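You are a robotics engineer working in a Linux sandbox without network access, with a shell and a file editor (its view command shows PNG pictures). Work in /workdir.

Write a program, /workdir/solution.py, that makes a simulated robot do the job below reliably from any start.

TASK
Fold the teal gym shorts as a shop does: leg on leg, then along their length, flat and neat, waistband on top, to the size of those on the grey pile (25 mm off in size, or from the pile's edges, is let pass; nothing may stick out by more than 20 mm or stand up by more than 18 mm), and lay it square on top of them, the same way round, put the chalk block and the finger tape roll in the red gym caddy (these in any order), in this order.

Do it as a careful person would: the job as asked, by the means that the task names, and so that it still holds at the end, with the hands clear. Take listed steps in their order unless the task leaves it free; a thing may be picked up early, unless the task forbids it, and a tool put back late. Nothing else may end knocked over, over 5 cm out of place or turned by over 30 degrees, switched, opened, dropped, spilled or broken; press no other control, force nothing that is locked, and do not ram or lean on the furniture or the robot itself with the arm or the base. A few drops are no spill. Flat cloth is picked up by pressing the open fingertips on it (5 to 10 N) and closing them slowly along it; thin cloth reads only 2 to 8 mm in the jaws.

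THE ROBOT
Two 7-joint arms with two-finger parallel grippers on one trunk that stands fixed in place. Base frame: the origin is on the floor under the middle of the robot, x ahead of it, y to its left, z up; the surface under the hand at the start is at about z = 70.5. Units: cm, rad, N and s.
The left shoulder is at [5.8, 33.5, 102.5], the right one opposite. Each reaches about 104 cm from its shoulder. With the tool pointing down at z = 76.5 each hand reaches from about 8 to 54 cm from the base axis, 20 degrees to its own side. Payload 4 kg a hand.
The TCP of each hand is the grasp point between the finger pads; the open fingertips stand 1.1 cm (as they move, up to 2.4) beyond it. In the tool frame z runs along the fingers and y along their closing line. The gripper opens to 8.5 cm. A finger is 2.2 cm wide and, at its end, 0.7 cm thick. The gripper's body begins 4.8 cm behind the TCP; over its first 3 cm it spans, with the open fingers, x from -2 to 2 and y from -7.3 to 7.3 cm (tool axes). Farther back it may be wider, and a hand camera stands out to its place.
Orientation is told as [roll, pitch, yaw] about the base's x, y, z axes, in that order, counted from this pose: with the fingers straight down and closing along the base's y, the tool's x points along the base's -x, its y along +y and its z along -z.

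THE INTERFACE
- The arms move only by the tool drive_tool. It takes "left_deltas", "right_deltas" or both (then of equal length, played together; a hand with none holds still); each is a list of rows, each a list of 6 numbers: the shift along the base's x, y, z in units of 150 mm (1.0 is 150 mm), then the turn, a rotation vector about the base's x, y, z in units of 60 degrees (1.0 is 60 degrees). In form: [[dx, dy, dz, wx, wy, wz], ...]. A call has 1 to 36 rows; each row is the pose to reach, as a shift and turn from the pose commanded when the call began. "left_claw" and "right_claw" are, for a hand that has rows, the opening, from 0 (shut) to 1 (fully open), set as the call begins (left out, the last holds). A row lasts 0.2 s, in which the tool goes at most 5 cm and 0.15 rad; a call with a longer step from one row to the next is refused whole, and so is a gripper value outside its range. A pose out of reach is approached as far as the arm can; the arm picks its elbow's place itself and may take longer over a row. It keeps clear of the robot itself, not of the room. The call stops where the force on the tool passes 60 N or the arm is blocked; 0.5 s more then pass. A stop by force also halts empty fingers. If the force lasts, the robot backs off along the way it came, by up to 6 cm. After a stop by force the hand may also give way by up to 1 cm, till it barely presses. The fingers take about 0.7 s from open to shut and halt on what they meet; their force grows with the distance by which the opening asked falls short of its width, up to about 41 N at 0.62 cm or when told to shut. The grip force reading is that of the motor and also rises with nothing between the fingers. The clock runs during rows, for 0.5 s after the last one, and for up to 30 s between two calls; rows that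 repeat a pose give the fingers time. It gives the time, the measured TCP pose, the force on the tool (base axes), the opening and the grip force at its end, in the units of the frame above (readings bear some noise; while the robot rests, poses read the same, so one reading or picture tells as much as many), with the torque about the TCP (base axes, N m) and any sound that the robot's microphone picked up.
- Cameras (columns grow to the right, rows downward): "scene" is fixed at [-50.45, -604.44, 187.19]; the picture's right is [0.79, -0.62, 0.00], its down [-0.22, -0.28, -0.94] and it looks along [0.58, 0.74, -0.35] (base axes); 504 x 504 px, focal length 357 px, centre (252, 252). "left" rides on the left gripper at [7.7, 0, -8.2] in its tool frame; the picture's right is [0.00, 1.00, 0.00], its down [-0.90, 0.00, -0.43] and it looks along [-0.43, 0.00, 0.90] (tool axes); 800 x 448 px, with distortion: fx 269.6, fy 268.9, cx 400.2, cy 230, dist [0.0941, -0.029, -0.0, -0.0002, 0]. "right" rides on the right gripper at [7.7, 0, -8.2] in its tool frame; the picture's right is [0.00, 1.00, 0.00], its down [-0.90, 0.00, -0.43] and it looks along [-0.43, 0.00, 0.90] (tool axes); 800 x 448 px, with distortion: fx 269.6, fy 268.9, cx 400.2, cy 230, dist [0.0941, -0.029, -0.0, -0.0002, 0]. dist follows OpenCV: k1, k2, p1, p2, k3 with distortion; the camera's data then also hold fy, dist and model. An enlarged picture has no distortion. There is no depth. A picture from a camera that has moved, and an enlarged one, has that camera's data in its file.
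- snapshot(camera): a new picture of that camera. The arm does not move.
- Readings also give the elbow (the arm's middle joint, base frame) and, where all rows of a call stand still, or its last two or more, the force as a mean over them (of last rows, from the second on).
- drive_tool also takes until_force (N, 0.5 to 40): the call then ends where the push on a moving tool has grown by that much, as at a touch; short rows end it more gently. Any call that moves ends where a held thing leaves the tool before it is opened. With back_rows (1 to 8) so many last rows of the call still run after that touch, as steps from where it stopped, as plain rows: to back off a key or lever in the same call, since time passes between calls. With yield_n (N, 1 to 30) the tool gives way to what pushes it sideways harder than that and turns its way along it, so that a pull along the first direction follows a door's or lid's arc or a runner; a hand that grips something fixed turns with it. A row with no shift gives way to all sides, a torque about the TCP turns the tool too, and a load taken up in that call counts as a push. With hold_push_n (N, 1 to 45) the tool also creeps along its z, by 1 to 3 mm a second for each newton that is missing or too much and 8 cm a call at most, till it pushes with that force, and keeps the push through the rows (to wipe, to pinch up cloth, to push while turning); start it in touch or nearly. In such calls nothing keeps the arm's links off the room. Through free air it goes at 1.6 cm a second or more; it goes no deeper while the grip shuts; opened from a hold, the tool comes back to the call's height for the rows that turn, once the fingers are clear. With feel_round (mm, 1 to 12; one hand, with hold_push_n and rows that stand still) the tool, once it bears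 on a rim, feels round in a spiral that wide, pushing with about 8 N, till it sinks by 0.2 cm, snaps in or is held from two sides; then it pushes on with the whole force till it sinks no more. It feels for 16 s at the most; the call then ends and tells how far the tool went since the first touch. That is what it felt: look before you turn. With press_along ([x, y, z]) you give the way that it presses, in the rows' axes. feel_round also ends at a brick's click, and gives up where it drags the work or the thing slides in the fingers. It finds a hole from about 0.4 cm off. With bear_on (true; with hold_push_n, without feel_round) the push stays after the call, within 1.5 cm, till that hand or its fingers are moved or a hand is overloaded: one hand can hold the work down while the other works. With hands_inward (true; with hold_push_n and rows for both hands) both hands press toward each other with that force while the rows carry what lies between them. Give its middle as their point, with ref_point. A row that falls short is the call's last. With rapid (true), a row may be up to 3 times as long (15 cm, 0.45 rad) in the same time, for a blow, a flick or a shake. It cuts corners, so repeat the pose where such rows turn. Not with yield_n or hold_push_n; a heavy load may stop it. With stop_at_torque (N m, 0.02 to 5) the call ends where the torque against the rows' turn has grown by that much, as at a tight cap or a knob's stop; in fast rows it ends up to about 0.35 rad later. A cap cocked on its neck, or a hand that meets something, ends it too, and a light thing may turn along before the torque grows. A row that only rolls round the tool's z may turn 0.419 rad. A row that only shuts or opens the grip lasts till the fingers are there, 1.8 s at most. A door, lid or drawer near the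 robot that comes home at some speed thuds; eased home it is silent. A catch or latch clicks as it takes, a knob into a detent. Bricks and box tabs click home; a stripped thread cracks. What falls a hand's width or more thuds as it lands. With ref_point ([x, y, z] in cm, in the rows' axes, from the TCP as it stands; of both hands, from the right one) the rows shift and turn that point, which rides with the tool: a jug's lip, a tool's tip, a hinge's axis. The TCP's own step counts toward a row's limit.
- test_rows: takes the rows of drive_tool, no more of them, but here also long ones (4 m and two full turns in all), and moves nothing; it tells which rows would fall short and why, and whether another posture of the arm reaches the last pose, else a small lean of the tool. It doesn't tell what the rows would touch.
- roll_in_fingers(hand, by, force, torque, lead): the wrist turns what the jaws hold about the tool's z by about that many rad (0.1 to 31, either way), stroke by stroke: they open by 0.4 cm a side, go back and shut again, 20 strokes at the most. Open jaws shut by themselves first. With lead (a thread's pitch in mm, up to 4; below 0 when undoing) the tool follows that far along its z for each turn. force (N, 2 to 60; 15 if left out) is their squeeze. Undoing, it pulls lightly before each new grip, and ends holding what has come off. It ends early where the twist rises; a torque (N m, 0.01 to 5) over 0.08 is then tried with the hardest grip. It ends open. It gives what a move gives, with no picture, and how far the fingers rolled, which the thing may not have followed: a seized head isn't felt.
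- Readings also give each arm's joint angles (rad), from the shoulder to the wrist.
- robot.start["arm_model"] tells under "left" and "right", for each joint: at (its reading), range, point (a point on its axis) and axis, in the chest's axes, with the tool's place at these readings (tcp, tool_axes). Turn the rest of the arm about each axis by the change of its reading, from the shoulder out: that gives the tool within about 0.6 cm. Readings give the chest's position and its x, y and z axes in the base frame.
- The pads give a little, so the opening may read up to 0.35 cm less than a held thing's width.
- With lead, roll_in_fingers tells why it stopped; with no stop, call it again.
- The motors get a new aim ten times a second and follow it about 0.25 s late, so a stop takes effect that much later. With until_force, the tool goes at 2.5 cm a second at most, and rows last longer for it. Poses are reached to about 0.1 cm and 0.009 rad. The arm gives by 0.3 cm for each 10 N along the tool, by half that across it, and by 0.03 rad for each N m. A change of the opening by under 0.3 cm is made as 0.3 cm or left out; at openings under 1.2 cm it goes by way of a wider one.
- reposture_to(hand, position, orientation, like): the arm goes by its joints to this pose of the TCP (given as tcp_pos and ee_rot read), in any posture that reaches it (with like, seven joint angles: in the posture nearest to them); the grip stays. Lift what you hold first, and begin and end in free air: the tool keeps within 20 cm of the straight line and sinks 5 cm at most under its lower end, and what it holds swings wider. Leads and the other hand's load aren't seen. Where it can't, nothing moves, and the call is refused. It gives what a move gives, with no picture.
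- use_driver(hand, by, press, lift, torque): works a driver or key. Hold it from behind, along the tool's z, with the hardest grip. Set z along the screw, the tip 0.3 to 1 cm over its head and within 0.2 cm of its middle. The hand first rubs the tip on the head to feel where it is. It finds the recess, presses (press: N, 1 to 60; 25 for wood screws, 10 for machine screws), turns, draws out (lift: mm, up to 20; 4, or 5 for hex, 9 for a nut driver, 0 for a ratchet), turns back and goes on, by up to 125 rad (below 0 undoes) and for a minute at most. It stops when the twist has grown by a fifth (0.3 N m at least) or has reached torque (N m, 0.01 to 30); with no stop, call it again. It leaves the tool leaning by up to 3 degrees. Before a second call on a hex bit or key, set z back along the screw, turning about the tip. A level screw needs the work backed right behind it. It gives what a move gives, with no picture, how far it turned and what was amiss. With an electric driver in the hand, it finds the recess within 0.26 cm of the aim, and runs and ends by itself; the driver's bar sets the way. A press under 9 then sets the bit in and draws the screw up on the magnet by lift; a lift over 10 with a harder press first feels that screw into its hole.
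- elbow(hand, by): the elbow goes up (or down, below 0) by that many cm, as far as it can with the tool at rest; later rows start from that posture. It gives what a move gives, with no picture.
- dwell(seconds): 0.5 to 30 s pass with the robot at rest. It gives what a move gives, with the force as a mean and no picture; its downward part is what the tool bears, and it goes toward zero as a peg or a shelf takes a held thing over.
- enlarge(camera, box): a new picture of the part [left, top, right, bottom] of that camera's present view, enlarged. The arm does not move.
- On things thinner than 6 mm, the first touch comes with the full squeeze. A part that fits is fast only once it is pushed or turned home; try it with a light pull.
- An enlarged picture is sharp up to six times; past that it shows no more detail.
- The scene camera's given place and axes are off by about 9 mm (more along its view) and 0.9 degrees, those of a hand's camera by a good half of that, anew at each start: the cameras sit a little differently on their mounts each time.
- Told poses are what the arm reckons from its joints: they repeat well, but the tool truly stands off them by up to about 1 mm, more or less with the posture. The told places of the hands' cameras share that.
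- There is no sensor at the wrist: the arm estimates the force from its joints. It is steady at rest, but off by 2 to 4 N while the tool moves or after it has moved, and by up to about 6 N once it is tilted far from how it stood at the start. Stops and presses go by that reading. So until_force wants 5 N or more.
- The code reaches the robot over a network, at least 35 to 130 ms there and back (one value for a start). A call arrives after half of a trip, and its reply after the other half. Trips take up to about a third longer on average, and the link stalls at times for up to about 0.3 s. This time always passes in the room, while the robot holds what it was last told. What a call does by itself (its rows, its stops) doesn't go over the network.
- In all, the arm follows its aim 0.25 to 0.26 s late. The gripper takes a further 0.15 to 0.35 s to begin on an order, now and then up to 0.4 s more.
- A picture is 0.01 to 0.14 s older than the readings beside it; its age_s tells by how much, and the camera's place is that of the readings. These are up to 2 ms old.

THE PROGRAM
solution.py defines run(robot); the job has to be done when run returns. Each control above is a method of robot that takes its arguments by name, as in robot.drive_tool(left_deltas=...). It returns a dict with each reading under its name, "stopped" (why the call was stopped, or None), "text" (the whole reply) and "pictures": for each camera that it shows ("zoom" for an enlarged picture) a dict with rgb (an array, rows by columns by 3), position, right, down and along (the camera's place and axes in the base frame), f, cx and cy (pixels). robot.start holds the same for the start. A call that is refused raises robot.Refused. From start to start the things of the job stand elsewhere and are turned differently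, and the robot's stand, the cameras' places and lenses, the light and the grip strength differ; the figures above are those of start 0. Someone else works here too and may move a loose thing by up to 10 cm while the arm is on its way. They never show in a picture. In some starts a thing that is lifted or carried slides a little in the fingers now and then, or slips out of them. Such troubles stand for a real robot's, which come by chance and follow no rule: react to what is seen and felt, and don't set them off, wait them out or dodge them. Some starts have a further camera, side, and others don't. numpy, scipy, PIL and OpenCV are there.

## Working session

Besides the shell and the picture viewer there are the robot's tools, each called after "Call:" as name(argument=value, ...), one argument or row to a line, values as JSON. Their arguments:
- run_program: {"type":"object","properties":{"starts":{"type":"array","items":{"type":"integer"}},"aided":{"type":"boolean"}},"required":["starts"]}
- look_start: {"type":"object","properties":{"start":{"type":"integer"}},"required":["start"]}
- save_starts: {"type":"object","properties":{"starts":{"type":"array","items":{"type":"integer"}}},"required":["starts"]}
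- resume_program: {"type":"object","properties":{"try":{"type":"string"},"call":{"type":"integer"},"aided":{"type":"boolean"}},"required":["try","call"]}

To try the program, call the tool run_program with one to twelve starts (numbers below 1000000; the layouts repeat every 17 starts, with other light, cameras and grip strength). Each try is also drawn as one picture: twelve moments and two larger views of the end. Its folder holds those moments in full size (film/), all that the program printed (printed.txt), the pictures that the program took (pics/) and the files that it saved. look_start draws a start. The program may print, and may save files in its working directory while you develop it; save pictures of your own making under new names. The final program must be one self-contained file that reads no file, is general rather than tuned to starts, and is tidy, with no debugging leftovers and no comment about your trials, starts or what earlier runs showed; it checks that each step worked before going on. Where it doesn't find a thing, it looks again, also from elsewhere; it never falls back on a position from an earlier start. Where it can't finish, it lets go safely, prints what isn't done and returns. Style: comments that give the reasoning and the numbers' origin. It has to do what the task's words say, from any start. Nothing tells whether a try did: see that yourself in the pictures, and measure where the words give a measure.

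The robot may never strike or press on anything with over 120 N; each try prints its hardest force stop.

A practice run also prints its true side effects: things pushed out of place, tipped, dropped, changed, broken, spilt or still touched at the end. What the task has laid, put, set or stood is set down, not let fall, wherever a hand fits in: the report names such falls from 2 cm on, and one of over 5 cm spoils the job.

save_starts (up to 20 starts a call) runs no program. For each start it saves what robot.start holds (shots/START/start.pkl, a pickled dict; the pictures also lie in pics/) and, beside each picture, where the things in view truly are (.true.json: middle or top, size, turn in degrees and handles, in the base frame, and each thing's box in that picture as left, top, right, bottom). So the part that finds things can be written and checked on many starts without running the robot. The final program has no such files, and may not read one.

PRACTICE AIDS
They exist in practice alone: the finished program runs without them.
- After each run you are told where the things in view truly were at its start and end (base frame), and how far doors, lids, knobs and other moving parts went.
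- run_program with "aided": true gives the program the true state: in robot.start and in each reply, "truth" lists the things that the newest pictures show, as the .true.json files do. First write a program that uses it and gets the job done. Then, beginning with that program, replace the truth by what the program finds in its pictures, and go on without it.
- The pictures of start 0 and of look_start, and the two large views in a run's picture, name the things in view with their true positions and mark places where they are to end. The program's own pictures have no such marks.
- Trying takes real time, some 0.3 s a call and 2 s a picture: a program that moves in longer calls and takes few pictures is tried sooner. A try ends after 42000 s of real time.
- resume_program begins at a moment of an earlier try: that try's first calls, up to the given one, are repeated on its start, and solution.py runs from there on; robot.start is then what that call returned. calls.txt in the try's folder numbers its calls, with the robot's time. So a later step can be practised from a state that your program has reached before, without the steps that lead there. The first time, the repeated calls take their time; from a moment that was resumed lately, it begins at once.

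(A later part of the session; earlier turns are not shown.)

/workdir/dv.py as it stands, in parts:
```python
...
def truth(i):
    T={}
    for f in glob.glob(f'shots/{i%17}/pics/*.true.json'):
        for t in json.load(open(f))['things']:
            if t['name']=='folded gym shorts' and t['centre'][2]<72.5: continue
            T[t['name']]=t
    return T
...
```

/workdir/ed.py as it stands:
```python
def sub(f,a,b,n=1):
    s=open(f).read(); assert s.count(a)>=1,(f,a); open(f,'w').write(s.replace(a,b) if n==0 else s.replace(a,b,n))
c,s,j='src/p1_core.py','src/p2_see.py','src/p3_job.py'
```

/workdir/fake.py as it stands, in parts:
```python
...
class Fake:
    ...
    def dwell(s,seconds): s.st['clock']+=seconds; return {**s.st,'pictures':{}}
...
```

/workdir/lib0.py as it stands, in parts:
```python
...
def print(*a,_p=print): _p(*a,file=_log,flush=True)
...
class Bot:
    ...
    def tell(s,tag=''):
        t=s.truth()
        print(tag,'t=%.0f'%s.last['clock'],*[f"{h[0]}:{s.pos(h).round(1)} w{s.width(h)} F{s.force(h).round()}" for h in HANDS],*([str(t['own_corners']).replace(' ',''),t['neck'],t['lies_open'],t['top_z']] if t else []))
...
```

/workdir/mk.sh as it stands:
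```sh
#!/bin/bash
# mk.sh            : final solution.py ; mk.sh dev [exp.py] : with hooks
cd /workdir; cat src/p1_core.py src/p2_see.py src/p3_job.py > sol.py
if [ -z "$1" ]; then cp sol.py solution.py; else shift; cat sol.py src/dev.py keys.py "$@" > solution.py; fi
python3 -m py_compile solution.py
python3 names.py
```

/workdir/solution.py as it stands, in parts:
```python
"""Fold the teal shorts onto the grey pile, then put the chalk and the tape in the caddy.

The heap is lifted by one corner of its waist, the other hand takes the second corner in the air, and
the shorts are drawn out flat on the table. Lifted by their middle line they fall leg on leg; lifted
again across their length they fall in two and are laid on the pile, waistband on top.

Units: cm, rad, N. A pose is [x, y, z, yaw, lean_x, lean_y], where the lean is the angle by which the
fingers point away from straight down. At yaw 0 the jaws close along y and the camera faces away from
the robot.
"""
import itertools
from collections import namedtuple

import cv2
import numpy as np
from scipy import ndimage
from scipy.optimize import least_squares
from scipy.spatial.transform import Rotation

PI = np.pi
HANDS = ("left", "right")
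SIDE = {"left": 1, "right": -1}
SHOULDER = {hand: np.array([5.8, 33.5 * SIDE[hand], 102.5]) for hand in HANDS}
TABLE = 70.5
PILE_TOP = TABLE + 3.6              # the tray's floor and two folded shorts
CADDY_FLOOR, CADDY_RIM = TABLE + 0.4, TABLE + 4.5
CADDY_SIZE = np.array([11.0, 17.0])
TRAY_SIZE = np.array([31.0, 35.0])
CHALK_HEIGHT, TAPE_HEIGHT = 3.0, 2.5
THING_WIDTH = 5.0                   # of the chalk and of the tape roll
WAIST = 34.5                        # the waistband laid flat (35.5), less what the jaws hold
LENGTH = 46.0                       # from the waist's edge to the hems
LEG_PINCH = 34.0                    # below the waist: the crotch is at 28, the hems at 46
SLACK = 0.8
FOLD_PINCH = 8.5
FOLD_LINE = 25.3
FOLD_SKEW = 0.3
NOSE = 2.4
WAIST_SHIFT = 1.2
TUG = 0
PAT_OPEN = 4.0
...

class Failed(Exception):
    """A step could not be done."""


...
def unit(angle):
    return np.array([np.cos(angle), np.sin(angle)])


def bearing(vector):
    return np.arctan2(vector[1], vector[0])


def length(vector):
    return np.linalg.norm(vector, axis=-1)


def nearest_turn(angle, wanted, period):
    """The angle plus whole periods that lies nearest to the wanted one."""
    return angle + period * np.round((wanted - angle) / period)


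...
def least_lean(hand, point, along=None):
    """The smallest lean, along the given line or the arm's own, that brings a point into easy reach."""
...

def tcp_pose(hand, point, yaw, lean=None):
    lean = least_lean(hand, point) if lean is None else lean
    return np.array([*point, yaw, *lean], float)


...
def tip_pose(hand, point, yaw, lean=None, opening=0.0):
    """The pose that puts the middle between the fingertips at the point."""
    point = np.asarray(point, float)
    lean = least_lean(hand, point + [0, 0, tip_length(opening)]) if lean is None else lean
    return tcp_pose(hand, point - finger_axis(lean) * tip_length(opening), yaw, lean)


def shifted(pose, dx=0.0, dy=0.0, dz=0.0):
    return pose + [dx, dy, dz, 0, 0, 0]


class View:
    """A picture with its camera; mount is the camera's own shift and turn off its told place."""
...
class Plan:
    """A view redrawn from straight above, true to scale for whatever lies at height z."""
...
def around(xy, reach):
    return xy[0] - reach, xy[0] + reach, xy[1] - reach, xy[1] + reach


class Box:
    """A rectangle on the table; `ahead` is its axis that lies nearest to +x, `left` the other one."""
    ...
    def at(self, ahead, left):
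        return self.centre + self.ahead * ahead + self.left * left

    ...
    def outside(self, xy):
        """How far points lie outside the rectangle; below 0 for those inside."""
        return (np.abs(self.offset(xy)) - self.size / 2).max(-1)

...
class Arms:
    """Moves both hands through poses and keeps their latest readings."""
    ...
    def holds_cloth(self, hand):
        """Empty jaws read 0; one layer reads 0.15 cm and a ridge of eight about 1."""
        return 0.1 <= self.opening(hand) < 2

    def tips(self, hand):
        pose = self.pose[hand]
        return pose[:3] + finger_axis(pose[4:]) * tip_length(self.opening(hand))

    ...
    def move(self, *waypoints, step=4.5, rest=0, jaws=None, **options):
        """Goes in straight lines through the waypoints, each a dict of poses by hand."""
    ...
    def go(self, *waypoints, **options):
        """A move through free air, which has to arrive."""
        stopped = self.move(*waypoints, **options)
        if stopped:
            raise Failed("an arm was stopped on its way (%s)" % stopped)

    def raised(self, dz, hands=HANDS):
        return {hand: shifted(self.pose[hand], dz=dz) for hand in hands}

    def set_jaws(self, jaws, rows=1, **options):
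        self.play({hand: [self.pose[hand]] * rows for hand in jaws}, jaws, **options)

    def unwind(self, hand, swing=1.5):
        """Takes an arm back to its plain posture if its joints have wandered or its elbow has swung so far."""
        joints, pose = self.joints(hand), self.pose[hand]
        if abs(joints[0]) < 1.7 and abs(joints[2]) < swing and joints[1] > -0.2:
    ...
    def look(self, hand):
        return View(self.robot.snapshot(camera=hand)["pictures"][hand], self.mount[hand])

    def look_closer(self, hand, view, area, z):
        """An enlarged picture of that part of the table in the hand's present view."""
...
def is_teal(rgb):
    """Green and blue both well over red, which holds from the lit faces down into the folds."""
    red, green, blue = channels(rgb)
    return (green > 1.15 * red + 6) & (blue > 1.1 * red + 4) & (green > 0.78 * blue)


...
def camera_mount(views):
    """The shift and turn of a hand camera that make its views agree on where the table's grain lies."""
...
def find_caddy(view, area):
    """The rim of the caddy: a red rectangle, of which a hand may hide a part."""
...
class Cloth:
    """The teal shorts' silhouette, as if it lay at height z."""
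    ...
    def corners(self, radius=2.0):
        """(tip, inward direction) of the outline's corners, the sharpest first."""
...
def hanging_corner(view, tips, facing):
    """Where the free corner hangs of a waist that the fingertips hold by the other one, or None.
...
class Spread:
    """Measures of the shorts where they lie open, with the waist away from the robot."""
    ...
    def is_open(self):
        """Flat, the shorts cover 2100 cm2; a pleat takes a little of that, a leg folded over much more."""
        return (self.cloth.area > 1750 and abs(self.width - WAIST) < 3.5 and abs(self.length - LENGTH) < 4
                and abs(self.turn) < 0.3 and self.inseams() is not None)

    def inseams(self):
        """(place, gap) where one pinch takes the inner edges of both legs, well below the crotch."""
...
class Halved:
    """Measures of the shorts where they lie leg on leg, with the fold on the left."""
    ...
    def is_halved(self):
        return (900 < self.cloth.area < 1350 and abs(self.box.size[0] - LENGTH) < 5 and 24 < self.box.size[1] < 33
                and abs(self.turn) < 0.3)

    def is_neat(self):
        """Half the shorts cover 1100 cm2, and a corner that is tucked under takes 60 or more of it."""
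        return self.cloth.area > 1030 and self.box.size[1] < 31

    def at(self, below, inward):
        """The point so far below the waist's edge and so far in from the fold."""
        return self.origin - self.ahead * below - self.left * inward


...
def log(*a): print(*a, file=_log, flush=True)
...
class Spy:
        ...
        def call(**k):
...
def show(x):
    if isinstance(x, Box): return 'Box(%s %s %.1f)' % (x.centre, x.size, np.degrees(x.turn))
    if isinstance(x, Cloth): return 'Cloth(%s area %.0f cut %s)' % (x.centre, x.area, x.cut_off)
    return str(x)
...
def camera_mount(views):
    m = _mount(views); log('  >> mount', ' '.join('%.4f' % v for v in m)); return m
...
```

```bash
cd /workdir; cp -r src src_v4; cat > e3.py <<'E'
from ed import *
t=open(c).read()
a=t.index('"""Fold the teal'); b=t.index('class Failed')
t='''"""Fold the teal shorts onto the grey pile, then put the chalk and the tape in the caddy.

The heap is lifted by one corner of its waist, the other hand takes the second corner in the air, and
the shorts are drawn out flat on the table. Lifted by their middle line they fall leg on leg; lifted
again across their length they fall in two and are laid on the pile, waistband on top. There they are
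tugged to the pile's width and pressed flat.

Units: cm, rad, N. A pose is [x, y, z, yaw, lean_x, lean_y], where the lean is the angle by which the
fingers point away from straight down. At yaw 0 the jaws close along y and the camera, which sits on
the robot's side of the hand, faces away from the robot.
"""
import itertools
from collections import namedtuple

import cv2
import numpy as np
from scipy import ndimage
from scipy.optimize import least_squares
from scipy.spatial.transform import Rotation

PI = np.pi

# The robot, from its description.
HANDS = ("left", "right")
SIDE = {"left": 1, "right": -1}
SHOULDER = {hand: np.array([5.8, 33.5 * SIDE[hand], 102.5]) for hand in HANDS}
OPEN = 8.5                          # the jaws' widest opening
WRIST = 31.0                        # from the TCP back to the wrist, by the arm model
REACH = (33.0, 69.0)                # shoulder to wrist, with the elbow neither shut nor straight
WORK_AREA = (10, 100, -60, 80)      # x from, x to, y from, y to: all that the hands can reach
TABLE = 70.5

# The things' own sizes. Where they stand is found in the pictures.
PILE_TOP = TABLE + 3.6              # the tray's floor and two folded shorts of 1.6 each
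TRAY_SIZE = np.array([32.0, 35.0])
CADDY_FLOOR, CADDY_RIM = TABLE + 0.4, TABLE + 4.5
CADDY_SIZE = np.array([11.0, 17.0])
CHALK_HEIGHT, TAPE_HEIGHT = 3.0, 2.5
THING_WIDTH = 5.0                   # of the chalk and of the tape roll
WAIST = 34.5                        # the waistband laid flat (35.5), less what the jaws hold
LENGTH = 46.0                       # from the waist's edge to the hems; the crotch is at 28

# The folding.
HANG_Z = 129.0                      # the shorts hang about 60 cm deep from a corner
HANG_LEAN = 0.5                     # enough to reach that height; more would hide the waist behind the fingers
LEG_PINCH = 34.0                    # below the waist: low enough to keep the hems from drooping
NOSE = 2.4                          # what the jaws hold of a fold, beyond their tips' line
FOLD_LINE = 26.0                    # below the waist: the grey shorts' length (27), less the fold's roundness

# What the task lets pass.
SIZE_LIMIT, STICK_OUT_LIMIT, STAND_UP_LIMIT = 2.5, 2.0, 1.8


'''+t[b:]
t=t.replace('''    def raised(self, dz, hands=HANDS):
        return {hand: shifted(self.pose[hand], dz=dz) for hand in hands}
''','''    def raised(self, dz, hands=HANDS):
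        return {hand: shifted(self.pose[hand], dz=dz) for hand in hands}

    def rise(self, z, hands=HANDS):
        """Takes empty hands up to z if they are lower. Cloth may cling for a moment and end the first call."""
        poses = {hand: shifted(self.pose[hand], dz=z - self.pose[hand][2]) for hand in hands if self.pose[hand][2] < z}
        if poses and self.move(poses, step=3):
            self.go(poses, step=3)
''')
t=t.replace('''def tcp_pose(hand, point, yaw, lean=None):
''','''def tcp_pose(hand, point, yaw, lean=None):
    """The pose that puts the TCP at the point, with no more lean than it takes unless one is given."""
''')
open(c,'w').write(t)

t=open(s).read()
t+='''

def find_bumps(views, area):
    """(height, xy) of the places where the folded shorts stand highest over their flat top, highest first.

    Redrawn at the right height, all views show a spot's weave in the same place; so the height of each
    spot is the one at which they agree best.
    """
    def weave(view, z):
        grey = np.log(Plan(view, z, area, scale=8).rgb.astype(np.float32).sum(-1) + 30)
        detail = cv2.GaussianBlur(grey, (0, 0), 2) - cv2.GaussianBlur(grey, (0, 0), 6)
        return detail / np.sqrt(cv2.GaussianBlur(detail ** 2, (0, 0), 6) + 1e-7)

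    levels = PILE_TOP + np.arange(0, 6, 0.2)
    agreement = []
    for z in levels:
        pairs = itertools.combinations([weave(view, z) for view in views], 2)
        agreement.append(cv2.GaussianBlur(sum(one * other for one, other in pairs), (0, 0), 10))
    height = ndimage.median_filter(levels[np.argmax(agreement, axis=0)], 9)
    # At the outline the views see past the edge differently, so its last 1.5 cm are left out.
    cloth = Cloth(views[0], PILE_TOP + 1.5, area, scale=8)
    inside = ndimage.binary_erosion(cloth.mask, iterations=12)
    height, places = height[inside] - np.median(height[inside]), cloth.plan.xy[inside]
    bumps = []
    while len(bumps) < 4 and len(height):
        peak = places[np.argmax(height)]
        near = length(places - peak) < 4
        top = np.percentile(height[near], 90)
        bumps.append((top, places[near & (height >= top)].mean(0)))
        height, places = height[~near], places[~near]
    return sorted(bumps, key=lambda bump: -bump[0])
'''
open(s,'w').write(t)
E
python3 e3.py
cat > src/p3_job.py <<'E'


# ----------------------------------------------------------------------------------------- the job

Thing = namedtuple("Thing", "name find is_round slot")
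CHALK = Thing("chalk block", find_chalk, False, -1)
TAPE = Thing("tape roll", find_tape, True, 1)


class Job:
    def __init__(self, robot):
        self.robot = robot
        self.arms = Arms(robot)
        self.pile = self.caddy = None
        self.lane = None            # y of the middle of the free strip of table

    # -- looking

    def over(self, hand, xy, z, yaw):
        """The pose at height z whose camera, 7.7 cm beside the fingers, is straight above xy."""
        return tcp_pose(hand, [*(np.asarray(xy) + 7.7 * unit(yaw)), z], yaw)

    def search(self, hand, find, xy, z, yaw, name):
        """Looks from above xy, then from places around it, which also shifts the glare on the table."""
        for dx, dy, dz in ((0, 0, 0), (-5, -8, 4), (-5, 8, 4), (3, -3, 0), (-10, 0, 6)):
            pose = self.over(hand, np.add(xy, (dx, dy)), min(z + dz, 120), yaw)
            if length(pose - self.arms.pose[hand]) > 0.5:
                self.arms.go({hand: pose}, rest=1)
            found = find(self.arms.look(hand))
            if found is not None:
                return found
        raise Failed("the %s could not be found" % name)

    def survey(self):
        """Finds how the hand cameras sit on their mounts, then the pile, the caddy and the free strip."""
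        arms = self.arms
        views = {hand: [View(self.robot.start["pictures"][hand], arms.mount[hand])] for hand in HANDS}
        # Three heights and three turns tell a camera's tilt from its shift.
        for left, right in ((([48, 38, 105], 1.5 * PI), ([46, -14, 105], -PI)),
                            (([52, 30, 112], PI), ([50, -22, 112], -PI / 2)),
                            (([48, 28, 118], PI / 2), ([44, -12, 119], 0))):
            arms.go({"left": tcp_pose("left", *left), "right": tcp_pose("right", *right)},
                    rest=1, jaws={hand: OPEN for hand in HANDS})
            for hand in HANDS:
                arms.unwind(hand)
                views[hand].append(arms.look(hand))
        for hand in HANDS:
            arms.mount[hand] = camera_mount(views[hand])
        # From its last pose the left camera takes in the whole of its side of the table.
        above = np.array([48, 20.3])
        self.pile = self.search("left", find_pile, above, 118, PI / 2, "grey pile")
        self.caddy = self.search("left", lambda view: find_caddy(view, around(self.pile.centre, 45)),
                                 above, 118, PI / 2, "red caddy")
        # The open shorts are 56 cm wide beside the tray and 48 cm beside the caddy.
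        self.lane = min(self.pile.centre[1] - TRAY_SIZE[1] / 2 - 29.5, self.caddy.centre[1] - CADDY_SIZE[1] / 2 - 26)

    def beside_pile(self):
        """From above this point the left camera, facing right, sees the whole pile with the arm at ease."""
        return np.array([max(self.pile.centre[0], 42), self.pile.centre[1] + 8])

    def view_lane(self):
        """The shorts as they lie in the free strip, seen by the right hand with the left one aside."""
        arms = self.arms
        # This lean sets the camera upright, so that it takes in the whole strip.
        eye = tcp_pose("right", [52, self.lane - 6, 119], -PI / 2, (0, 0.3))
        aside = self.over("left", self.beside_pile(), 110, np.clip(arms.pose["left"][3], PI, 1.5 * PI))
        arms.rise(TABLE + 14)
        arms.go({"left": aside, "right": eye}, rest=1)
        arms.set_jaws({hand: OPEN for hand in HANDS})
        for hand in HANDS:
            arms.unwind(hand)
        return Cloth(arms.look("right"), TABLE + 1.5)

    def view_pile(self):
        """The outline of the folded shorts, as (ahead, left) from the middle of the pile."""
        arms = self.arms
        arms.rise(PILE_TOP + 12)
        arms.go({"left": self.over("left", self.beside_pile(), 110, 1.5 * PI),
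                 "right": tcp_pose("right", [45, self.lane, 105], -PI / 2)}, rest=1)
        arms.set_jaws({hand: OPEN for hand in HANDS})
        return self.pile.offset(Cloth(arms.look("left"), PILE_TOP + 1, around(self.pile.centre, 35), scale=8).outline)

    def view_bumps(self):
        """The bumps of the folded shorts, from three views 10 cm apart."""
        arms, area, views = self.arms, around(self.pile.centre, 18), []
        arms.rise(PILE_TOP + 12)
        for offset in ((3, 10), (10, 2), (0, 0)):
            arms.go({"left": self.over("left", self.beside_pile() + offset, 110, 1.5 * PI)}, rest=1, jaws={"left": OPEN})
            views.insert(0, arms.look_closer("left", arms.look("left"), area, PILE_TOP + 2))
        return find_bumps(views, area)

    # -- handling cloth

    def pinch(self, spots, z=TABLE):
        """Presses the open fingertips on the cloth and shuts them; spots: hand -> (xy, yaw, opening, lean)."""
        arms = self.arms
        down = {hand: tip_pose(hand, [*xy, z + 1.0], yaw, lean, opening)
                for hand, (xy, yaw, opening, lean) in spots.items()}
        jaws = {hand: spot[2] for hand, spot in spots.items()}
        arms.go({hand: shifted(pose, dz=7) for hand, pose in down.items()}, jaws=jaws)
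        arms.move(down)
        press = dict(hold_push_n=8, press_along=[0, 0, -1])     # flat cloth wants 5 to 10 N
        arms.set_jaws(jaws, rows=5, **press)
        arms.set_jaws({hand: 0 for hand in spots}, rows=2, **press)
        self.check_hold(spots)

    def check_hold(self, hands):
        for hand in hands:
            if not self.arms.holds_cloth(hand):
                raise Failed("the %s hand does not hold the shorts" % hand)

    def draw_taut(self, most):
        """Moves the hands apart until the cloth pulls back. Returns their span, and whether it did pull."""
        arms = self.arms
        apart = arms.tips("left") - arms.tips("right")
        apart *= most / 2 / length(apart)
        pulled = arms.move({hand: shifted(arms.pose[hand], *(SIDE[hand] * apart)) for hand in HANDS},
                           step=0.5, until_force=6)
        self.check_hold(HANDS)
        return length(arms.tips("left") - arms.tips("right")), bool(pulled)

    def waist_at(self, x, z, span):
        """Both hands so far apart across the free strip, their fingers leaning toward each other."""
        poses = {}
        for hand in HANDS:
            point = np.array([x, self.lane + SIDE[hand] * span / 2, z])
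            lean = least_lean(hand, point + [0, 0, 2.4]) * [1, 0.5 if hand == "left" else 1] + [0, -0.2 * SIDE[hand]]
            poses[hand] = tip_pose(hand, point, SIDE[hand] * PI / 2, lean)
        return poses

    def draw_out(self, span):
        """Draws what hangs from the hands out along the free strip, lower end first, and lets go."""
        # The hems must land on the table, whose edge is just before the tray.
        far = np.clip(self.pile.centre[0] + 28.5, 74, 77.5)
        # Going forward as fast as they sink, the hands lay the cloth down without dragging it.
        self.arms.go(*(self.waist_at(far - back, z, span)
                       for back, z in ((48, 118), (24, 95), (3, 75), (0, TABLE + 1.5))), step=3.5)
        self.arms.set_jaws({hand: 4 for hand in HANDS})

    def set_down(self):
        """Frees the hands of the shorts. Returns whether they hung from a hand and were drawn out by it."""
        arms = self.arms
        holding = [hand for hand in HANDS if arms.holds_cloth(hand) and arms.tips(hand)[2] > TABLE + 10]
        if not holding:
            arms.set_jaws({hand: 4 for hand in HANDS})
            arms.rise(PILE_TOP + 12)
            return False
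        other = "left" if "right" in holding else "right"
        arms.set_jaws({other: 4})
        arms.move({other: shifted(arms.pose[other], dy=10 * SIDE[other])})
        arms.go(self.waist_at(36, 120, 29))
        self.draw_out(29)
        return True

    # -- spreading the shorts

    def find_corner(self, far):
        """A free corner at the cloth's far or near end: (tip, inward bearing, side of the waist's edge)."""
        arms = self.arms

        def find_shorts(view):
            return Cloth(view, TABLE + 3) if is_teal(view.rgb).sum() > 1500 else None

        cloth = self.search("right", find_shorts, (36.3, -12), 119, 0, "teal shorts")
        outward, side = (unit(-0.65), -1) if far else (unit(PI), 1)
        tip = cloth.outline[np.argmax(cloth.outline @ outward)]
        for _ in range(4):
            # From close above, corners on the table show true; look until the corner has stayed put.
            arms.go({"right": self.over("right", tip - [2, 0], 94, 0)}, rest=1, jaws={"right": OPEN})
            cloth = Cloth(arms.look("right"), TABLE + 1, scale=8)
            foremost = (cloth.outline @ outward).max()
            free = [(xy, inward) for xy, inward in cloth.corners()
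                    if xy @ outward > foremost - 5 and inward @ outward < -0.3]
            seen, tip = tip, free[0][0] if free else cloth.outline[np.argmax(cloth.outline @ outward)]
            if free and length(tip - seen) < 1:
                return tip, bearing(free[0][1]), side
        raise Failed("no corner of the shorts lies free")

    def hang_pose(self, y, facing):
        """The right hand so high that the hems barely touch the table, its camera facing that way."""
        return tip_pose("right", [42, y, HANG_Z], facing - PI, HANG_LEAN * unit(facing))

    def lift_by_corner(self, far):
        """The right hand takes a corner of the shorts and lets them hang from it."""
        arms = self.arms
        tip, inward, side = self.find_corner(far)
        # Jaws that close nearly along the corner's middle line take the side seam itself, and a small
        # opening keeps the inner finger off the folds behind the tip.
        spot = tip + 0.95 * unit(inward) + 0.15 * unit(inward + side * PI / 2)
        yaw = min(nearest_turn(inward - side * 1.3, -2.3, 2 * PI), 0.15)
        arms.go({"right": tcp_pose("right", [*spot, 90], yaw)})
        self.pinch({"right": (spot, yaw, 4.2, None)})
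        top = self.hang_pose(np.clip(spot[1] + 4, -16, -3), 1.2)
        ready = tcp_pose("left", [46, top[1] + 38, top[2] - 26], PI / 2, (0, -1.0))
        arms.go(arms.raised(14, ["right"]),
                {"right": tcp_pose("right", [(spot[0] + 44) / 2, top[1], 110], (yaw + top[3]) / 2, (0, 0))},
                {"right": shifted(top, dz=-8), "left": ready}, jaws={"left": OPEN})
        arms.go({"right": top}, step=1.5, rest=2)       # slowly, as the last of the cloth leaves the table
        self.check_hold(["right"])

    def await_corner(self):
        """The hanging corner's place, once its swing has died down."""
        arms = self.arms
        places = []
        for _ in range(8):
            places.append(hanging_corner(arms.look("right"), arms.tips("right"), arms.pose["right"][3] + PI))
            last = [place for place in places[-3:] if place is not None]
            if len(last) == 3 and np.ptp(last, axis=0).max() < 1.6:
                break
            self.robot.dwell(seconds=0.5)
        if len(last) < 2:
            raise Failed("the waist's second corner does not hang free")
        return np.mean(last, axis=0)

    def take_second_corner(self):
        """The right hand turns the free corner toward the left one, which takes it in the air."""
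        arms = self.arms
        for _ in range(6):
            corner, held = self.await_corner(), arms.tips("right")
            azimuth = nearest_turn(bearing(corner - held), PI / 2, 2 * PI)
            if not 1.0 < azimuth < 1.9:         # the ways by which the left arm can come in
                facing = np.clip(arms.pose["right"][3] + PI + 1.5 - azimuth, -0.3, 2.3)
                arms.go({"right": self.hang_pose(held[1], facing)}, rest=2)
                continue
            azimuth = np.clip(azimuth, 1.05, 1.7)
            outward = np.array([*unit(azimuth), 0])
            # The waistband is 4 cm deep: the fingers go 2.6 cm over it, just above the loop's lowest point.
            grasp = tip_pose("left", corner - 2.6 * outward + [0, 0, 0.8], azimuth, -1.1 * outward[:2])
            clear = shifted(grasp, *(10 * outward + [0, 0, 3]))
            arms.go({"left": clear}, {"left": grasp}, step=3)
            arms.set_jaws({"left": 0})
            self.check_hold(["right"])
            if arms.holds_cloth("left"):
                return
            arms.set_jaws({"left": OPEN})
            arms.go({"left": shifted(clear, *(10 * outward))}, step=3)
        raise Failed("the waist's second corner could not be taken")

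    def lay_open(self):
        """Stretches the waist between the hands and lays the shorts open on the table."""
        self.arms.go(self.waist_at(36, 120, WAIST - 5.5))
        span, pulled = self.draw_taut(9)
        if not pulled or span < WAIST - 4.5:
            raise Failed("the hands do not hold the two corners of the waist")
        self.draw_out(span - 0.8)       # just slack, or the waistband would spring in when it is let go

    # -- folding the shorts

    def leg_on_leg(self, waist, inseams, gap):
        """Lifts the shorts by two points of their middle line, so the legs fall together, and lays them over."""
        arms = self.arms
        turn = bearing(waist - inseams)
        arms.go({"left": tcp_pose("left", [inseams[0], inseams[1] + 8, 92], PI),
                 "right": tcp_pose("right", [waist[0] - 6, waist[1] - 6, 92], -0.1, (0.2, 0))})
        arms.unwind("left", swing=0.3)      # an elbow that is swung inward would meet the right arm
        self.pinch({"left": (inseams, PI + turn, min(gap + 5.5, OPEN), None),
                    "right": (waist, min(turn, 0.15), 5.5, least_lean("right", [*waist, 73], unit(turn)))})
        far, fold = waist[0], self.lane + 21

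        def middle_at(y, z, span):
            # The right arm passes over the left hand, whose wrist therefore leans out of its way.
            aside = (0, -0.58 if z > 90 else -np.clip((15 - y) / 60, 0, 0.5))
            return {"left": tip_pose("left", [far - span, y, z], PI, aside),
                    "right": tip_pose("right", [far, y, z], 0)}

        # Each half hangs 29 cm deep: the hands rise that high and then go left as fast as they sink.
        span = length(waist - inseams)
        lifted = {"left": tip_pose("left", [*inseams, TABLE + 11], PI, (0, -0.4)), **arms.raised(11, ["right"])}
        arms.go(lifted, middle_at(fold - 20, 101, span), middle_at(fold - 30, 100, span), step=3.5)
        span = self.draw_taut(6)[0] - 0.5
        arms.go(middle_at(fold - 30, 96, span), middle_at(fold - 3, 73.5, span),
                middle_at(fold, TABLE + 1.3, span), step=3)
        arms.set_jaws({hand: 3.5 for hand in HANDS})

    def fold_onto_pile(self, halved):
        """Lifts the shorts across their length, so that they fall in two, and lays them on the pile."""
        arms = self.arms
        self.pile = pile = self.search("left", find_pile, self.beside_pile(), 110, 1.5 * PI, "grey pile")
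        outer = -halved.cloth.span(halved.at(FOLD_LINE, 0), halved.left)[0]
        inward = {"left": 2.5, "right": outer - 3}
        grips = {hand: halved.at(FOLD_LINE, inward[hand]) for hand in HANDS}
        yaws = {"left": 1.5 * PI, "right": -PI / 2}
        arms.go({hand: tcp_pose(hand, [*grips[hand] + [0, 5 * SIDE[hand]], 92], yaws[hand]) for hand in HANDS})
        # The widest pinch gathers all four layers.
        self.pinch({hand: (grips[hand], yaws[hand] + halved.turn, OPEN, (0, -0.22 * SIDE[hand])) for hand in HANDS})
        hanging = FOLD_LINE - NOSE

        def fold_at(ahead, height):
            """The hands so far ahead of their last place and so high over the pile."""
            poses = {}
            for hand in HANDS:
                # The loose edges end up a little beyond their taut places: 0.3 ahead and 1.3 to the left.
                xy = pile.at(pile.size[0] / 2 - 0.3 - hanging + ahead, pile.size[1] / 2 - 1.3 - inward[hand])
                if height < 10:
                    lean = -0.42 * SIDE[hand] * pile.left       # near the trunk the wrists need room
                else:
                    lean = 0.25 * pile.ahead if hand == "left" else None
                poses[hand] = tip_pose(hand, [*xy, PILE_TOP + height], yaws[hand] + pile.turn, lean)
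            return poses

        arms.go(arms.raised(15), arms.raised(31), fold_at(hanging, hanging + 4), step=3.5, rest=2)
        self.check_hold(HANDS)
        # Coming toward the robot as they sink, the hands leave the legs below and the waist on top.
        arms.go(fold_at(hanging, hanging - 1), fold_at(2.5, 3), fold_at(0, 1.6), step=2.5)
        arms.set_jaws({hand: 3.5 for hand in HANDS})

    def fold_shorts(self):
        """Does whichever step the shorts' present look calls for, so that one that went wrong is done over."""
        spread = halved = None
        far, misses, laid_over = False, 0, 0
        for _ in range(10):
            try:
                if spread and spread.is_open():
                    # The ridge in the jaws flops to the left when let go, so it is taken 1.2 cm to the right.
                    self.leg_on_leg(spread.waist - 3 * spread.ahead - 1.2 * spread.left, *spread.inseams())
                    laid_over = 1
                elif not (laid_over and halved.is_halved()):
                    self.lift_by_corner(far)
                    self.take_second_corner()
                    self.lay_open()
                    far, misses, laid_over = True, 0, 0
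                elif laid_over < 3 and not halved.is_neat():
                    self.leg_on_leg(halved.at(3, 2), halved.at(LEG_PINCH, 2.5), 0)
                    laid_over += 1
                else:
                    self.fold_onto_pile(halved)
                    return
            except Failed as why:
                print("Trying again:", why)
                if self.set_down():
                    # The corner that was held now lies at the far end. If it fails twice it is likely a
                    # hem's, and then the end that hung lowest from it is the waist's.
                    misses += 1
                    far, laid_over = misses % 2 == 1, 0
            cloth = self.view_lane()
            spread, halved = Spread(cloth), Halved(cloth)
        raise Failed("the shorts could not be folded")

    # -- neatening them on the pile

    def tug_legs(self, outline, by):
        """The left hand holds the waist down; the right one draws the legs out by their hems beside it."""
        arms, pile = self.arms, self.pile
        ahead = outline[np.argmax(outline @ [0.4, -1]), 0] - 2.5
        hems = pile.at(ahead, outline[np.abs(outline[:, 0] - ahead) < 1, 1].min() + 1.5)
        # A lean about the closing line keeps both fingertips on the cloth.
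        lean = pile.left * max(least_lean("right", [*hems, PILE_TOP + 5], pile.left) @ pile.left, 0.2)
        waist = tip_pose("left", [*pile.at(outline[:, 0].max() - 3.5, 8), PILE_TOP + 1],
                         1.5 * PI + pile.turn, -0.3 * pile.left)
        arms.go({"left": shifted(waist, dz=8),
                 "right": tcp_pose("right", [*hems - 6 * pile.left, 90], pile.turn - PI / 2, lean)}, jaws={"left": 0})
        arms.move({"left": waist})
        arms.set_jaws({"left": 0}, rows=4, hold_push_n=10, press_along=[0, 0, -1], bear_on=True)
        try:
            self.pinch({"right": (hems, pile.turn - PI / 2, 4, lean)}, PILE_TOP)
            arms.move({"right": shifted(arms.pose["right"], *(-by * pile.left), 0.7)}, step=0.7, rest=1)
        except Failed as why:
            print("The legs were not drawn out:", why)
        arms.set_jaws({"right": 4})

    def pat(self, xy, turn):
        """Presses the folded shorts flat at one place, the fingertips side by side along the turn."""
        arms, opening = self.arms, 3.0
        # Eight layers pressed together are 0.6 cm thick, and the arm gives 0.4 cm under 12 N.
        down = tip_pose("left", [*xy, PILE_TOP + 0.1], self.pile.turn + turn + PI / 2, None, opening)
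        arms.go({"left": shifted(down, dz=6.5)}, {"left": shifted(down, dz=4)}, jaws={"left": opening})
        arms.move({"left": down}, step=0.5, until_force=12)
        arms.rise(down[2] + 6.5, ["left"])

    def neaten(self):
        """Brings the folded shorts to the pile's width and presses them flat. Returns what is still amiss."""
        pile = self.pile
        outline = self.view_pile()
        for _ in range(2):
            # The legs hang in waves, so they land narrower than they are; a third of a tug springs back.
            narrow = pile.size[1] - np.ptp(outline[:, 1])
            if narrow < 0.6:
                break
            self.tug_legs(outline, min(1.5 * narrow, 3.0))
            outline = self.view_pile()
        # Cloth stands up where it is bent: along both folds, most where they cross, and along the side
        # seam, which runs at 0.3 rad from the fold's right end to the waist's corner.
        near, (far, left) = outline[:, 0].min(), outline.max(0)
        for ahead, inward, turn in ((near + 3.5, 3.7, PI / 2), (near + 2.7, 11.5, PI / 2), (near + 2.7, 23, PI / 2),
                                    (near + 8, 23.3, PI + 0.3), (near + 16, 20.7, PI + 0.3), (far - 3.3, 18.2, PI),
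                                    (near + 17, 27, PI), (far - 4, 2.8, PI), (near + 4.5, 3.2, PI)):
            self.pat(pile.at(ahead, left - inward), turn)
        bumps = self.view_bumps()
        for turn in (PI / 2, PI, PI / 2):
            # The views round a bump's tip off by about 0.5 cm.
            high = [xy for height, xy in bumps if height > STAND_UP_LIMIT - 0.7]
            if not high:
                break
            for xy in high:
                self.pat(xy, turn)
            bumps = self.view_bumps()
        outline = self.view_pile()
        beyond = np.r_[-outline.min(0), outline.max(0)] - np.tile(pile.size / 2, 2)
        faults = {"are not of the pile's size": np.abs(np.ptp(outline, axis=0) - pile.size).max() > SIZE_LIMIT,
                  "do not lie square on the pile": beyond.min() < -SIZE_LIMIT or beyond.max() > STICK_OUT_LIMIT,
                  "do not lie flat": bumps[0][0] > STAND_UP_LIMIT}
        return ["the folded shorts " + fault for fault, found in faults.items() if found]

    # -- the chalk and the tape

    def see_caddy(self):
        """The caddy as the right camera sees it now, or as last seen while the left hand hides it."""
        self.caddy = find_caddy(self.arms.look("right"), around(self.caddy.centre, 24)) or self.caddy
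        return self.caddy

    def in_caddy(self, box):
        return self.caddy.outside(box.centre) < -1.5

    def closing_line(self, box, is_round, neighbour):
        """(room, bearing, width) of the best way to take hold of a thing."""
        tray = Box([self.pile.at(*TRAY_SIZE / 2), self.pile.at(*-TRAY_SIZE / 2)], self.pile.turn)
        lean = least_lean("left", [*box.centre, TABLE + 3])
        turns = self.caddy.turn + np.arange(-6, 6) * PI / 12 if is_round else box.turn + np.array([0, PI / 2])
        ways = []
        for turn in nearest_turn(turns, self.caddy.turn, PI):
            width = min(np.ptp(box.points @ unit(turn)), THING_WIDTH)
            fingers = np.array([box.centre + side * (width / 2 + out) * unit(turn) + aside * unit(turn + PI / 2)
                                for side in (-1, 1) for out in np.arange(0.6, 2.3, 0.4) for aside in (-1.1, 1.1)])
            room = min(np.abs(self.caddy.outside(fingers)).min() - 0.3, tray.outside(fingers).min(),
                       neighbour.outside(fingers).min() if neighbour else 1, 1)
            # Room for the fingers counts most, then jaws that need not tilt, then little turning.
            merit = room - 2 * abs(lean @ unit(turn)) - 0.1 * abs(turn - self.caddy.turn)
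            ways.append((merit, room, turn, width))
        return max(ways)[1:]

    def pick(self, thing, box, turn, width, find):
        """Takes the thing by its sides and lifts it clear of the caddy's rim."""
        arms = self.arms
        floor = CADDY_FLOOR if self.in_caddy(box) else TABLE
        # The fingertips go 0.7 cm short of the floor, so that the pads take most of the height.
        grasp = tip_pose("left", [*box.centre, floor + 0.7], turn + PI / 2, None, width)
        above = shifted(grasp, dz=CADDY_RIM - floor + 2)
        arms.go({"left": above}, jaws={"left": width + 2.6}, rest=1)
        # Glare may hide the thing from this close; then the fingers have to tell.
        now = find(arms.look("left"), around(box.centre, 14))
        if now is not None and length(now.centre - box.centre) > 1.0:
            raise Failed("the %s has moved" % thing.name)
        arms.go({"left": grasp}, step=0.5, until_force=8)
        arms.set_jaws({"left": 0})
        if abs(arms.opening("left") - width) > 1.0:
            raise Failed("the fingers have missed the %s" % thing.name)
        arms.go({"left": above}, step=2.5)

    def put(self, slot):
        """Sets what the left hand holds down in one half of the caddy: -1 for the right, 1 for the left."""
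        arms = self.arms
        held, width = arms.pose["left"], arms.opening("left")
        for _ in range(6):
            # The caddy may be shifted at any time, so it is looked at again from over the place.
            caddy = self.see_caddy()
            yaw = PI / 2 + caddy.turn
            lean = length(held[4:]) * unit(bearing(held[4:]) + yaw - held[3])      # keeps the thing level
            # The caddy is 16.2 cm long inside: 3.8 leaves 1.8 cm to the wall and 2.6 between the things.
            place = tip_pose("left", [*caddy.at(0, 3.8 * slot), CADDY_FLOOR + 0.7], yaw, lean, width)
            above = shifted(place, dz=CADDY_RIM - CADDY_FLOOR + 2)
            if length(above - arms.pose["left"]) > 1.0:
                arms.go({"left": above}, step=2.5)
                continue
            arms.move({"left": shifted(place, dz=-0.5)}, step=0.5, until_force=6)
            if abs(arms.opening("left") - width) > 1.0:
                raise Failed("the fingers have lost their hold")
            if arms.pose["left"][2] < place[2] + 2.2:       # lower than on the rim or on the other thing
                arms.set_jaws({"left": width + 1.0})
                arms.rise(above[2] + 3, ["left"])
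                return
            arms.go({"left": above}, step=2.5)
        raise Failed("something is in the way in the caddy")

    def release_thing(self):
        """Lowers whatever the left hand still holds until it touches, and takes the hand away."""
        arms = self.arms
        if arms.readings["left_finger_force"] > 8 and arms.opening("left") > 1:
            arms.move(arms.raised(TABLE + 0.5 - arms.tips("left")[2], ["left"]), step=0.5, until_force=6)
            arms.set_jaws({"left": arms.opening("left") + 1.0})
        arms.rise(CADDY_RIM + 9, ["left"])

    def stow(self, thing, other):
        """Puts a thing in the caddy and sees that it is there."""
        arms = self.arms
        carried = False
        narrowest = THING_WIDTH - 0.8

        def find(view, area=None):
            return thing.find(view, area or around(self.caddy.centre + [0, 15], 40), narrowest)

        for _ in range(7):
            # The right camera watches the caddy past the left hand, whose own sees it and the table to its left.
            watch = tcp_pose("right", [*self.caddy.centre - [12, 24], 106], -0.1)
            arms.go({"right": watch, "left": self.over("left", self.caddy.centre - [4, 0], 104, PI / 2)},
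                    jaws={hand: OPEN for hand in HANDS}, rest=1)
            box = self.search("left", find, self.see_caddy().centre - [4, 0], 104, PI / 2, thing.name)
            if carried and self.in_caddy(box):
                return
            neighbour = other.find(arms.look("left"), around(box.centre, 35), THING_WIDTH - 0.8)
            # From straight above, its sides do not show.
            box = self.search("left", find, box.centre, 90, PI / 2, thing.name)
            room, turn, width = self.closing_line(box, thing.is_round and box.size.min() > THING_WIDTH - 0.8, neighbour)
            if room < -0.2 and self.in_caddy(box):
                return                          # it has slipped in, where no finger fits beside it
            taken = neighbour is not None and self.in_caddy(neighbour)
            slot = (-1 if self.caddy.offset(neighbour.centre)[1] > 0 else 1) if taken else thing.slot
            try:
                self.pick(thing, box, turn, width, find)
                self.put(slot)
                carried = True
            except Failed as why:
                print("Trying again:", why)
                carried, narrowest = False, TAPE_HEIGHT - 0.5       # it may have fallen on its side
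                self.release_thing()
        raise Failed("it would not stay in the caddy")

    def let_go(self):
        """Sets down whatever the hands still hold and takes them clear."""
        try:
            if self.arms.opening("left") > 2:
                self.release_thing()
            self.set_down()
            self.arms.rise(PILE_TOP + 20)
        except (Failed, self.robot.Refused) as why:
            print("The hands could not be taken clear:", why)


def run(robot):
    job = Job(robot)
    try:
        job.survey()
        job.fold_shorts()
    except (Failed, robot.Refused) as why:
        job.let_go()
        print("Not done: the shorts are not folded onto the pile (%s)." % why)
        print("Not done: the chalk block and the tape roll, which come after the shorts.")
        return
    undone = []
    try:
        undone += job.neaten()
    except (Failed, robot.Refused) as why:
        job.let_go()
        undone.append("the folded shorts are not neatened (%s)" % why)
    for thing, other in ((CHALK, TAPE), (TAPE, CHALK)):
        try:
            job.stow(thing, other)
        except (Failed, robot.Refused) as why:
            job.let_go()
            undone.append("the %s is not in the caddy (%s)" % (thing.name, why))
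    print("\n".join("Not done: %s." % what for what in undone) or "The job is done.")
E
./mk.sh; awk 'length>120{print FILENAME": "FNR": "length}' src/p[123]*.py; wc -l solution.py
cat > t21.py <<'E'
from dv import *
import time
for s in range(17,29):
    if s==24: continue
    out=[]
    for k in (0,2):
        V=views('018',s,'enlar dev_stereo:.*<dev_main')[1+3*k:4+3*k]; C=np.array(truth(s)['folded gym shorts']['centre'][:2])
        top=float([l.split()[-1] for l in open(f'runs/018_start{s}/log.txt') if l.startswith('PACKET')][1+k]); t=time.time()
        out.append('%.1f: '%top+' '.join('%.1f(%.0f,%.0f)'%(h,*(xy-C)) for h,xy in find_bumps(V,around(C,18))))
    print(s,' | '.join(out),'%.1fs'%(time.time()-t))
E
python3 t21.py
```

```text
src/p3_job.py: 88: 121
1160 solution.py
17 79.0: 2.6(-11,11) 1.6(-9,8) 1.0(-7,-6) 1.0(-7,3) | 77.6: 0.8(-6,-6) 0.8(-8,10) 0.6(-1,-8) 0.4(-3,-4) 0.9s
18 78.7: 1.6(-10,11) 1.2(-9,3) 0.8(-10,6) 0.4(11,-3) | 78.1: 1.4(-8,12) 0.8(0,-6) 0.8(-7,-9) 0.6(11,-3) 0.9s
19 78.3: 1.8(-9,11) 1.4(0,-6) 1.2(-3,-8) 1.0(3,13) | 77.5: 1.0(-1,-5) 0.8(1,14) 0.8(-4,-5) 0.0(-2,12) 0.9s
20 78.2: 1.4(-7,-9) 1.2(-8,8) 1.2(-1,-9) 1.2(-5,5) | 77.5: 1.4(-5,7) 1.2(-7,11) 1.0(-5,-9) 0.8(-4,2) 0.9s
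21 78.7: 2.0(-11,10) 2.0(-11,12) 1.2(-11,-7) 1.2(-11,-10) | 77.2: 1.0(-10,11) 0.8(-7,9) 0.8(-8,-10) 0.6(-2,-3) 0.9s
22 79.9: 3.0(-9,12) 2.4(-9,9) 1.6(5,11) 0.8(-11,-4) | 78.0: 1.8(-9,11) 1.2(-11,8) 0.4(-6,-1) 0.2(11,13) 0.9s
23 78.2: 1.8(-11,10) 1.2(1,-5) 1.2(-6,-7) 1.2(-11,7) | 77.3: 2.0(-10,12) 1.2(-8,-7) 0.8(0,-5) 0.8(-10,-8) 0.9s
25 79.5: 2.4(-9,12) 1.6(-10,9) 1.4(-3,-8) 1.2(-6,-8) | 77.4: 0.8(1,-5) 0.6(-4,-8) 0.6(-10,12) 0.0(-9,5) 0.9s
26 78.3: 2.0(-8,13) 1.4(-5,-7) 1.2(7,11) 0.6(4,11) | 77.4: 1.2(-6,-7) 1.0(-12,-6) 0.8(-9,14) 0.4(4,3) 0.9s
27 79.1: 2.4(-9,12) 1.6(-10,9) 1.0(-7,-7) 0.4(5,11) | 77.7: 1.2(-9,11) 0.8(-5,-6) 0.6(3,-4) 0.4(-3,-1) 0.9s
28 78.7: 1.8(-10,-10) 1.4(-11,9) 1.0(-9,0) 0.8(-4,-9) | 77.8: 0.8(-8,-10) 0.6(9,14) 0.2(5,14) 0.2(11,-1) 0.9s
```

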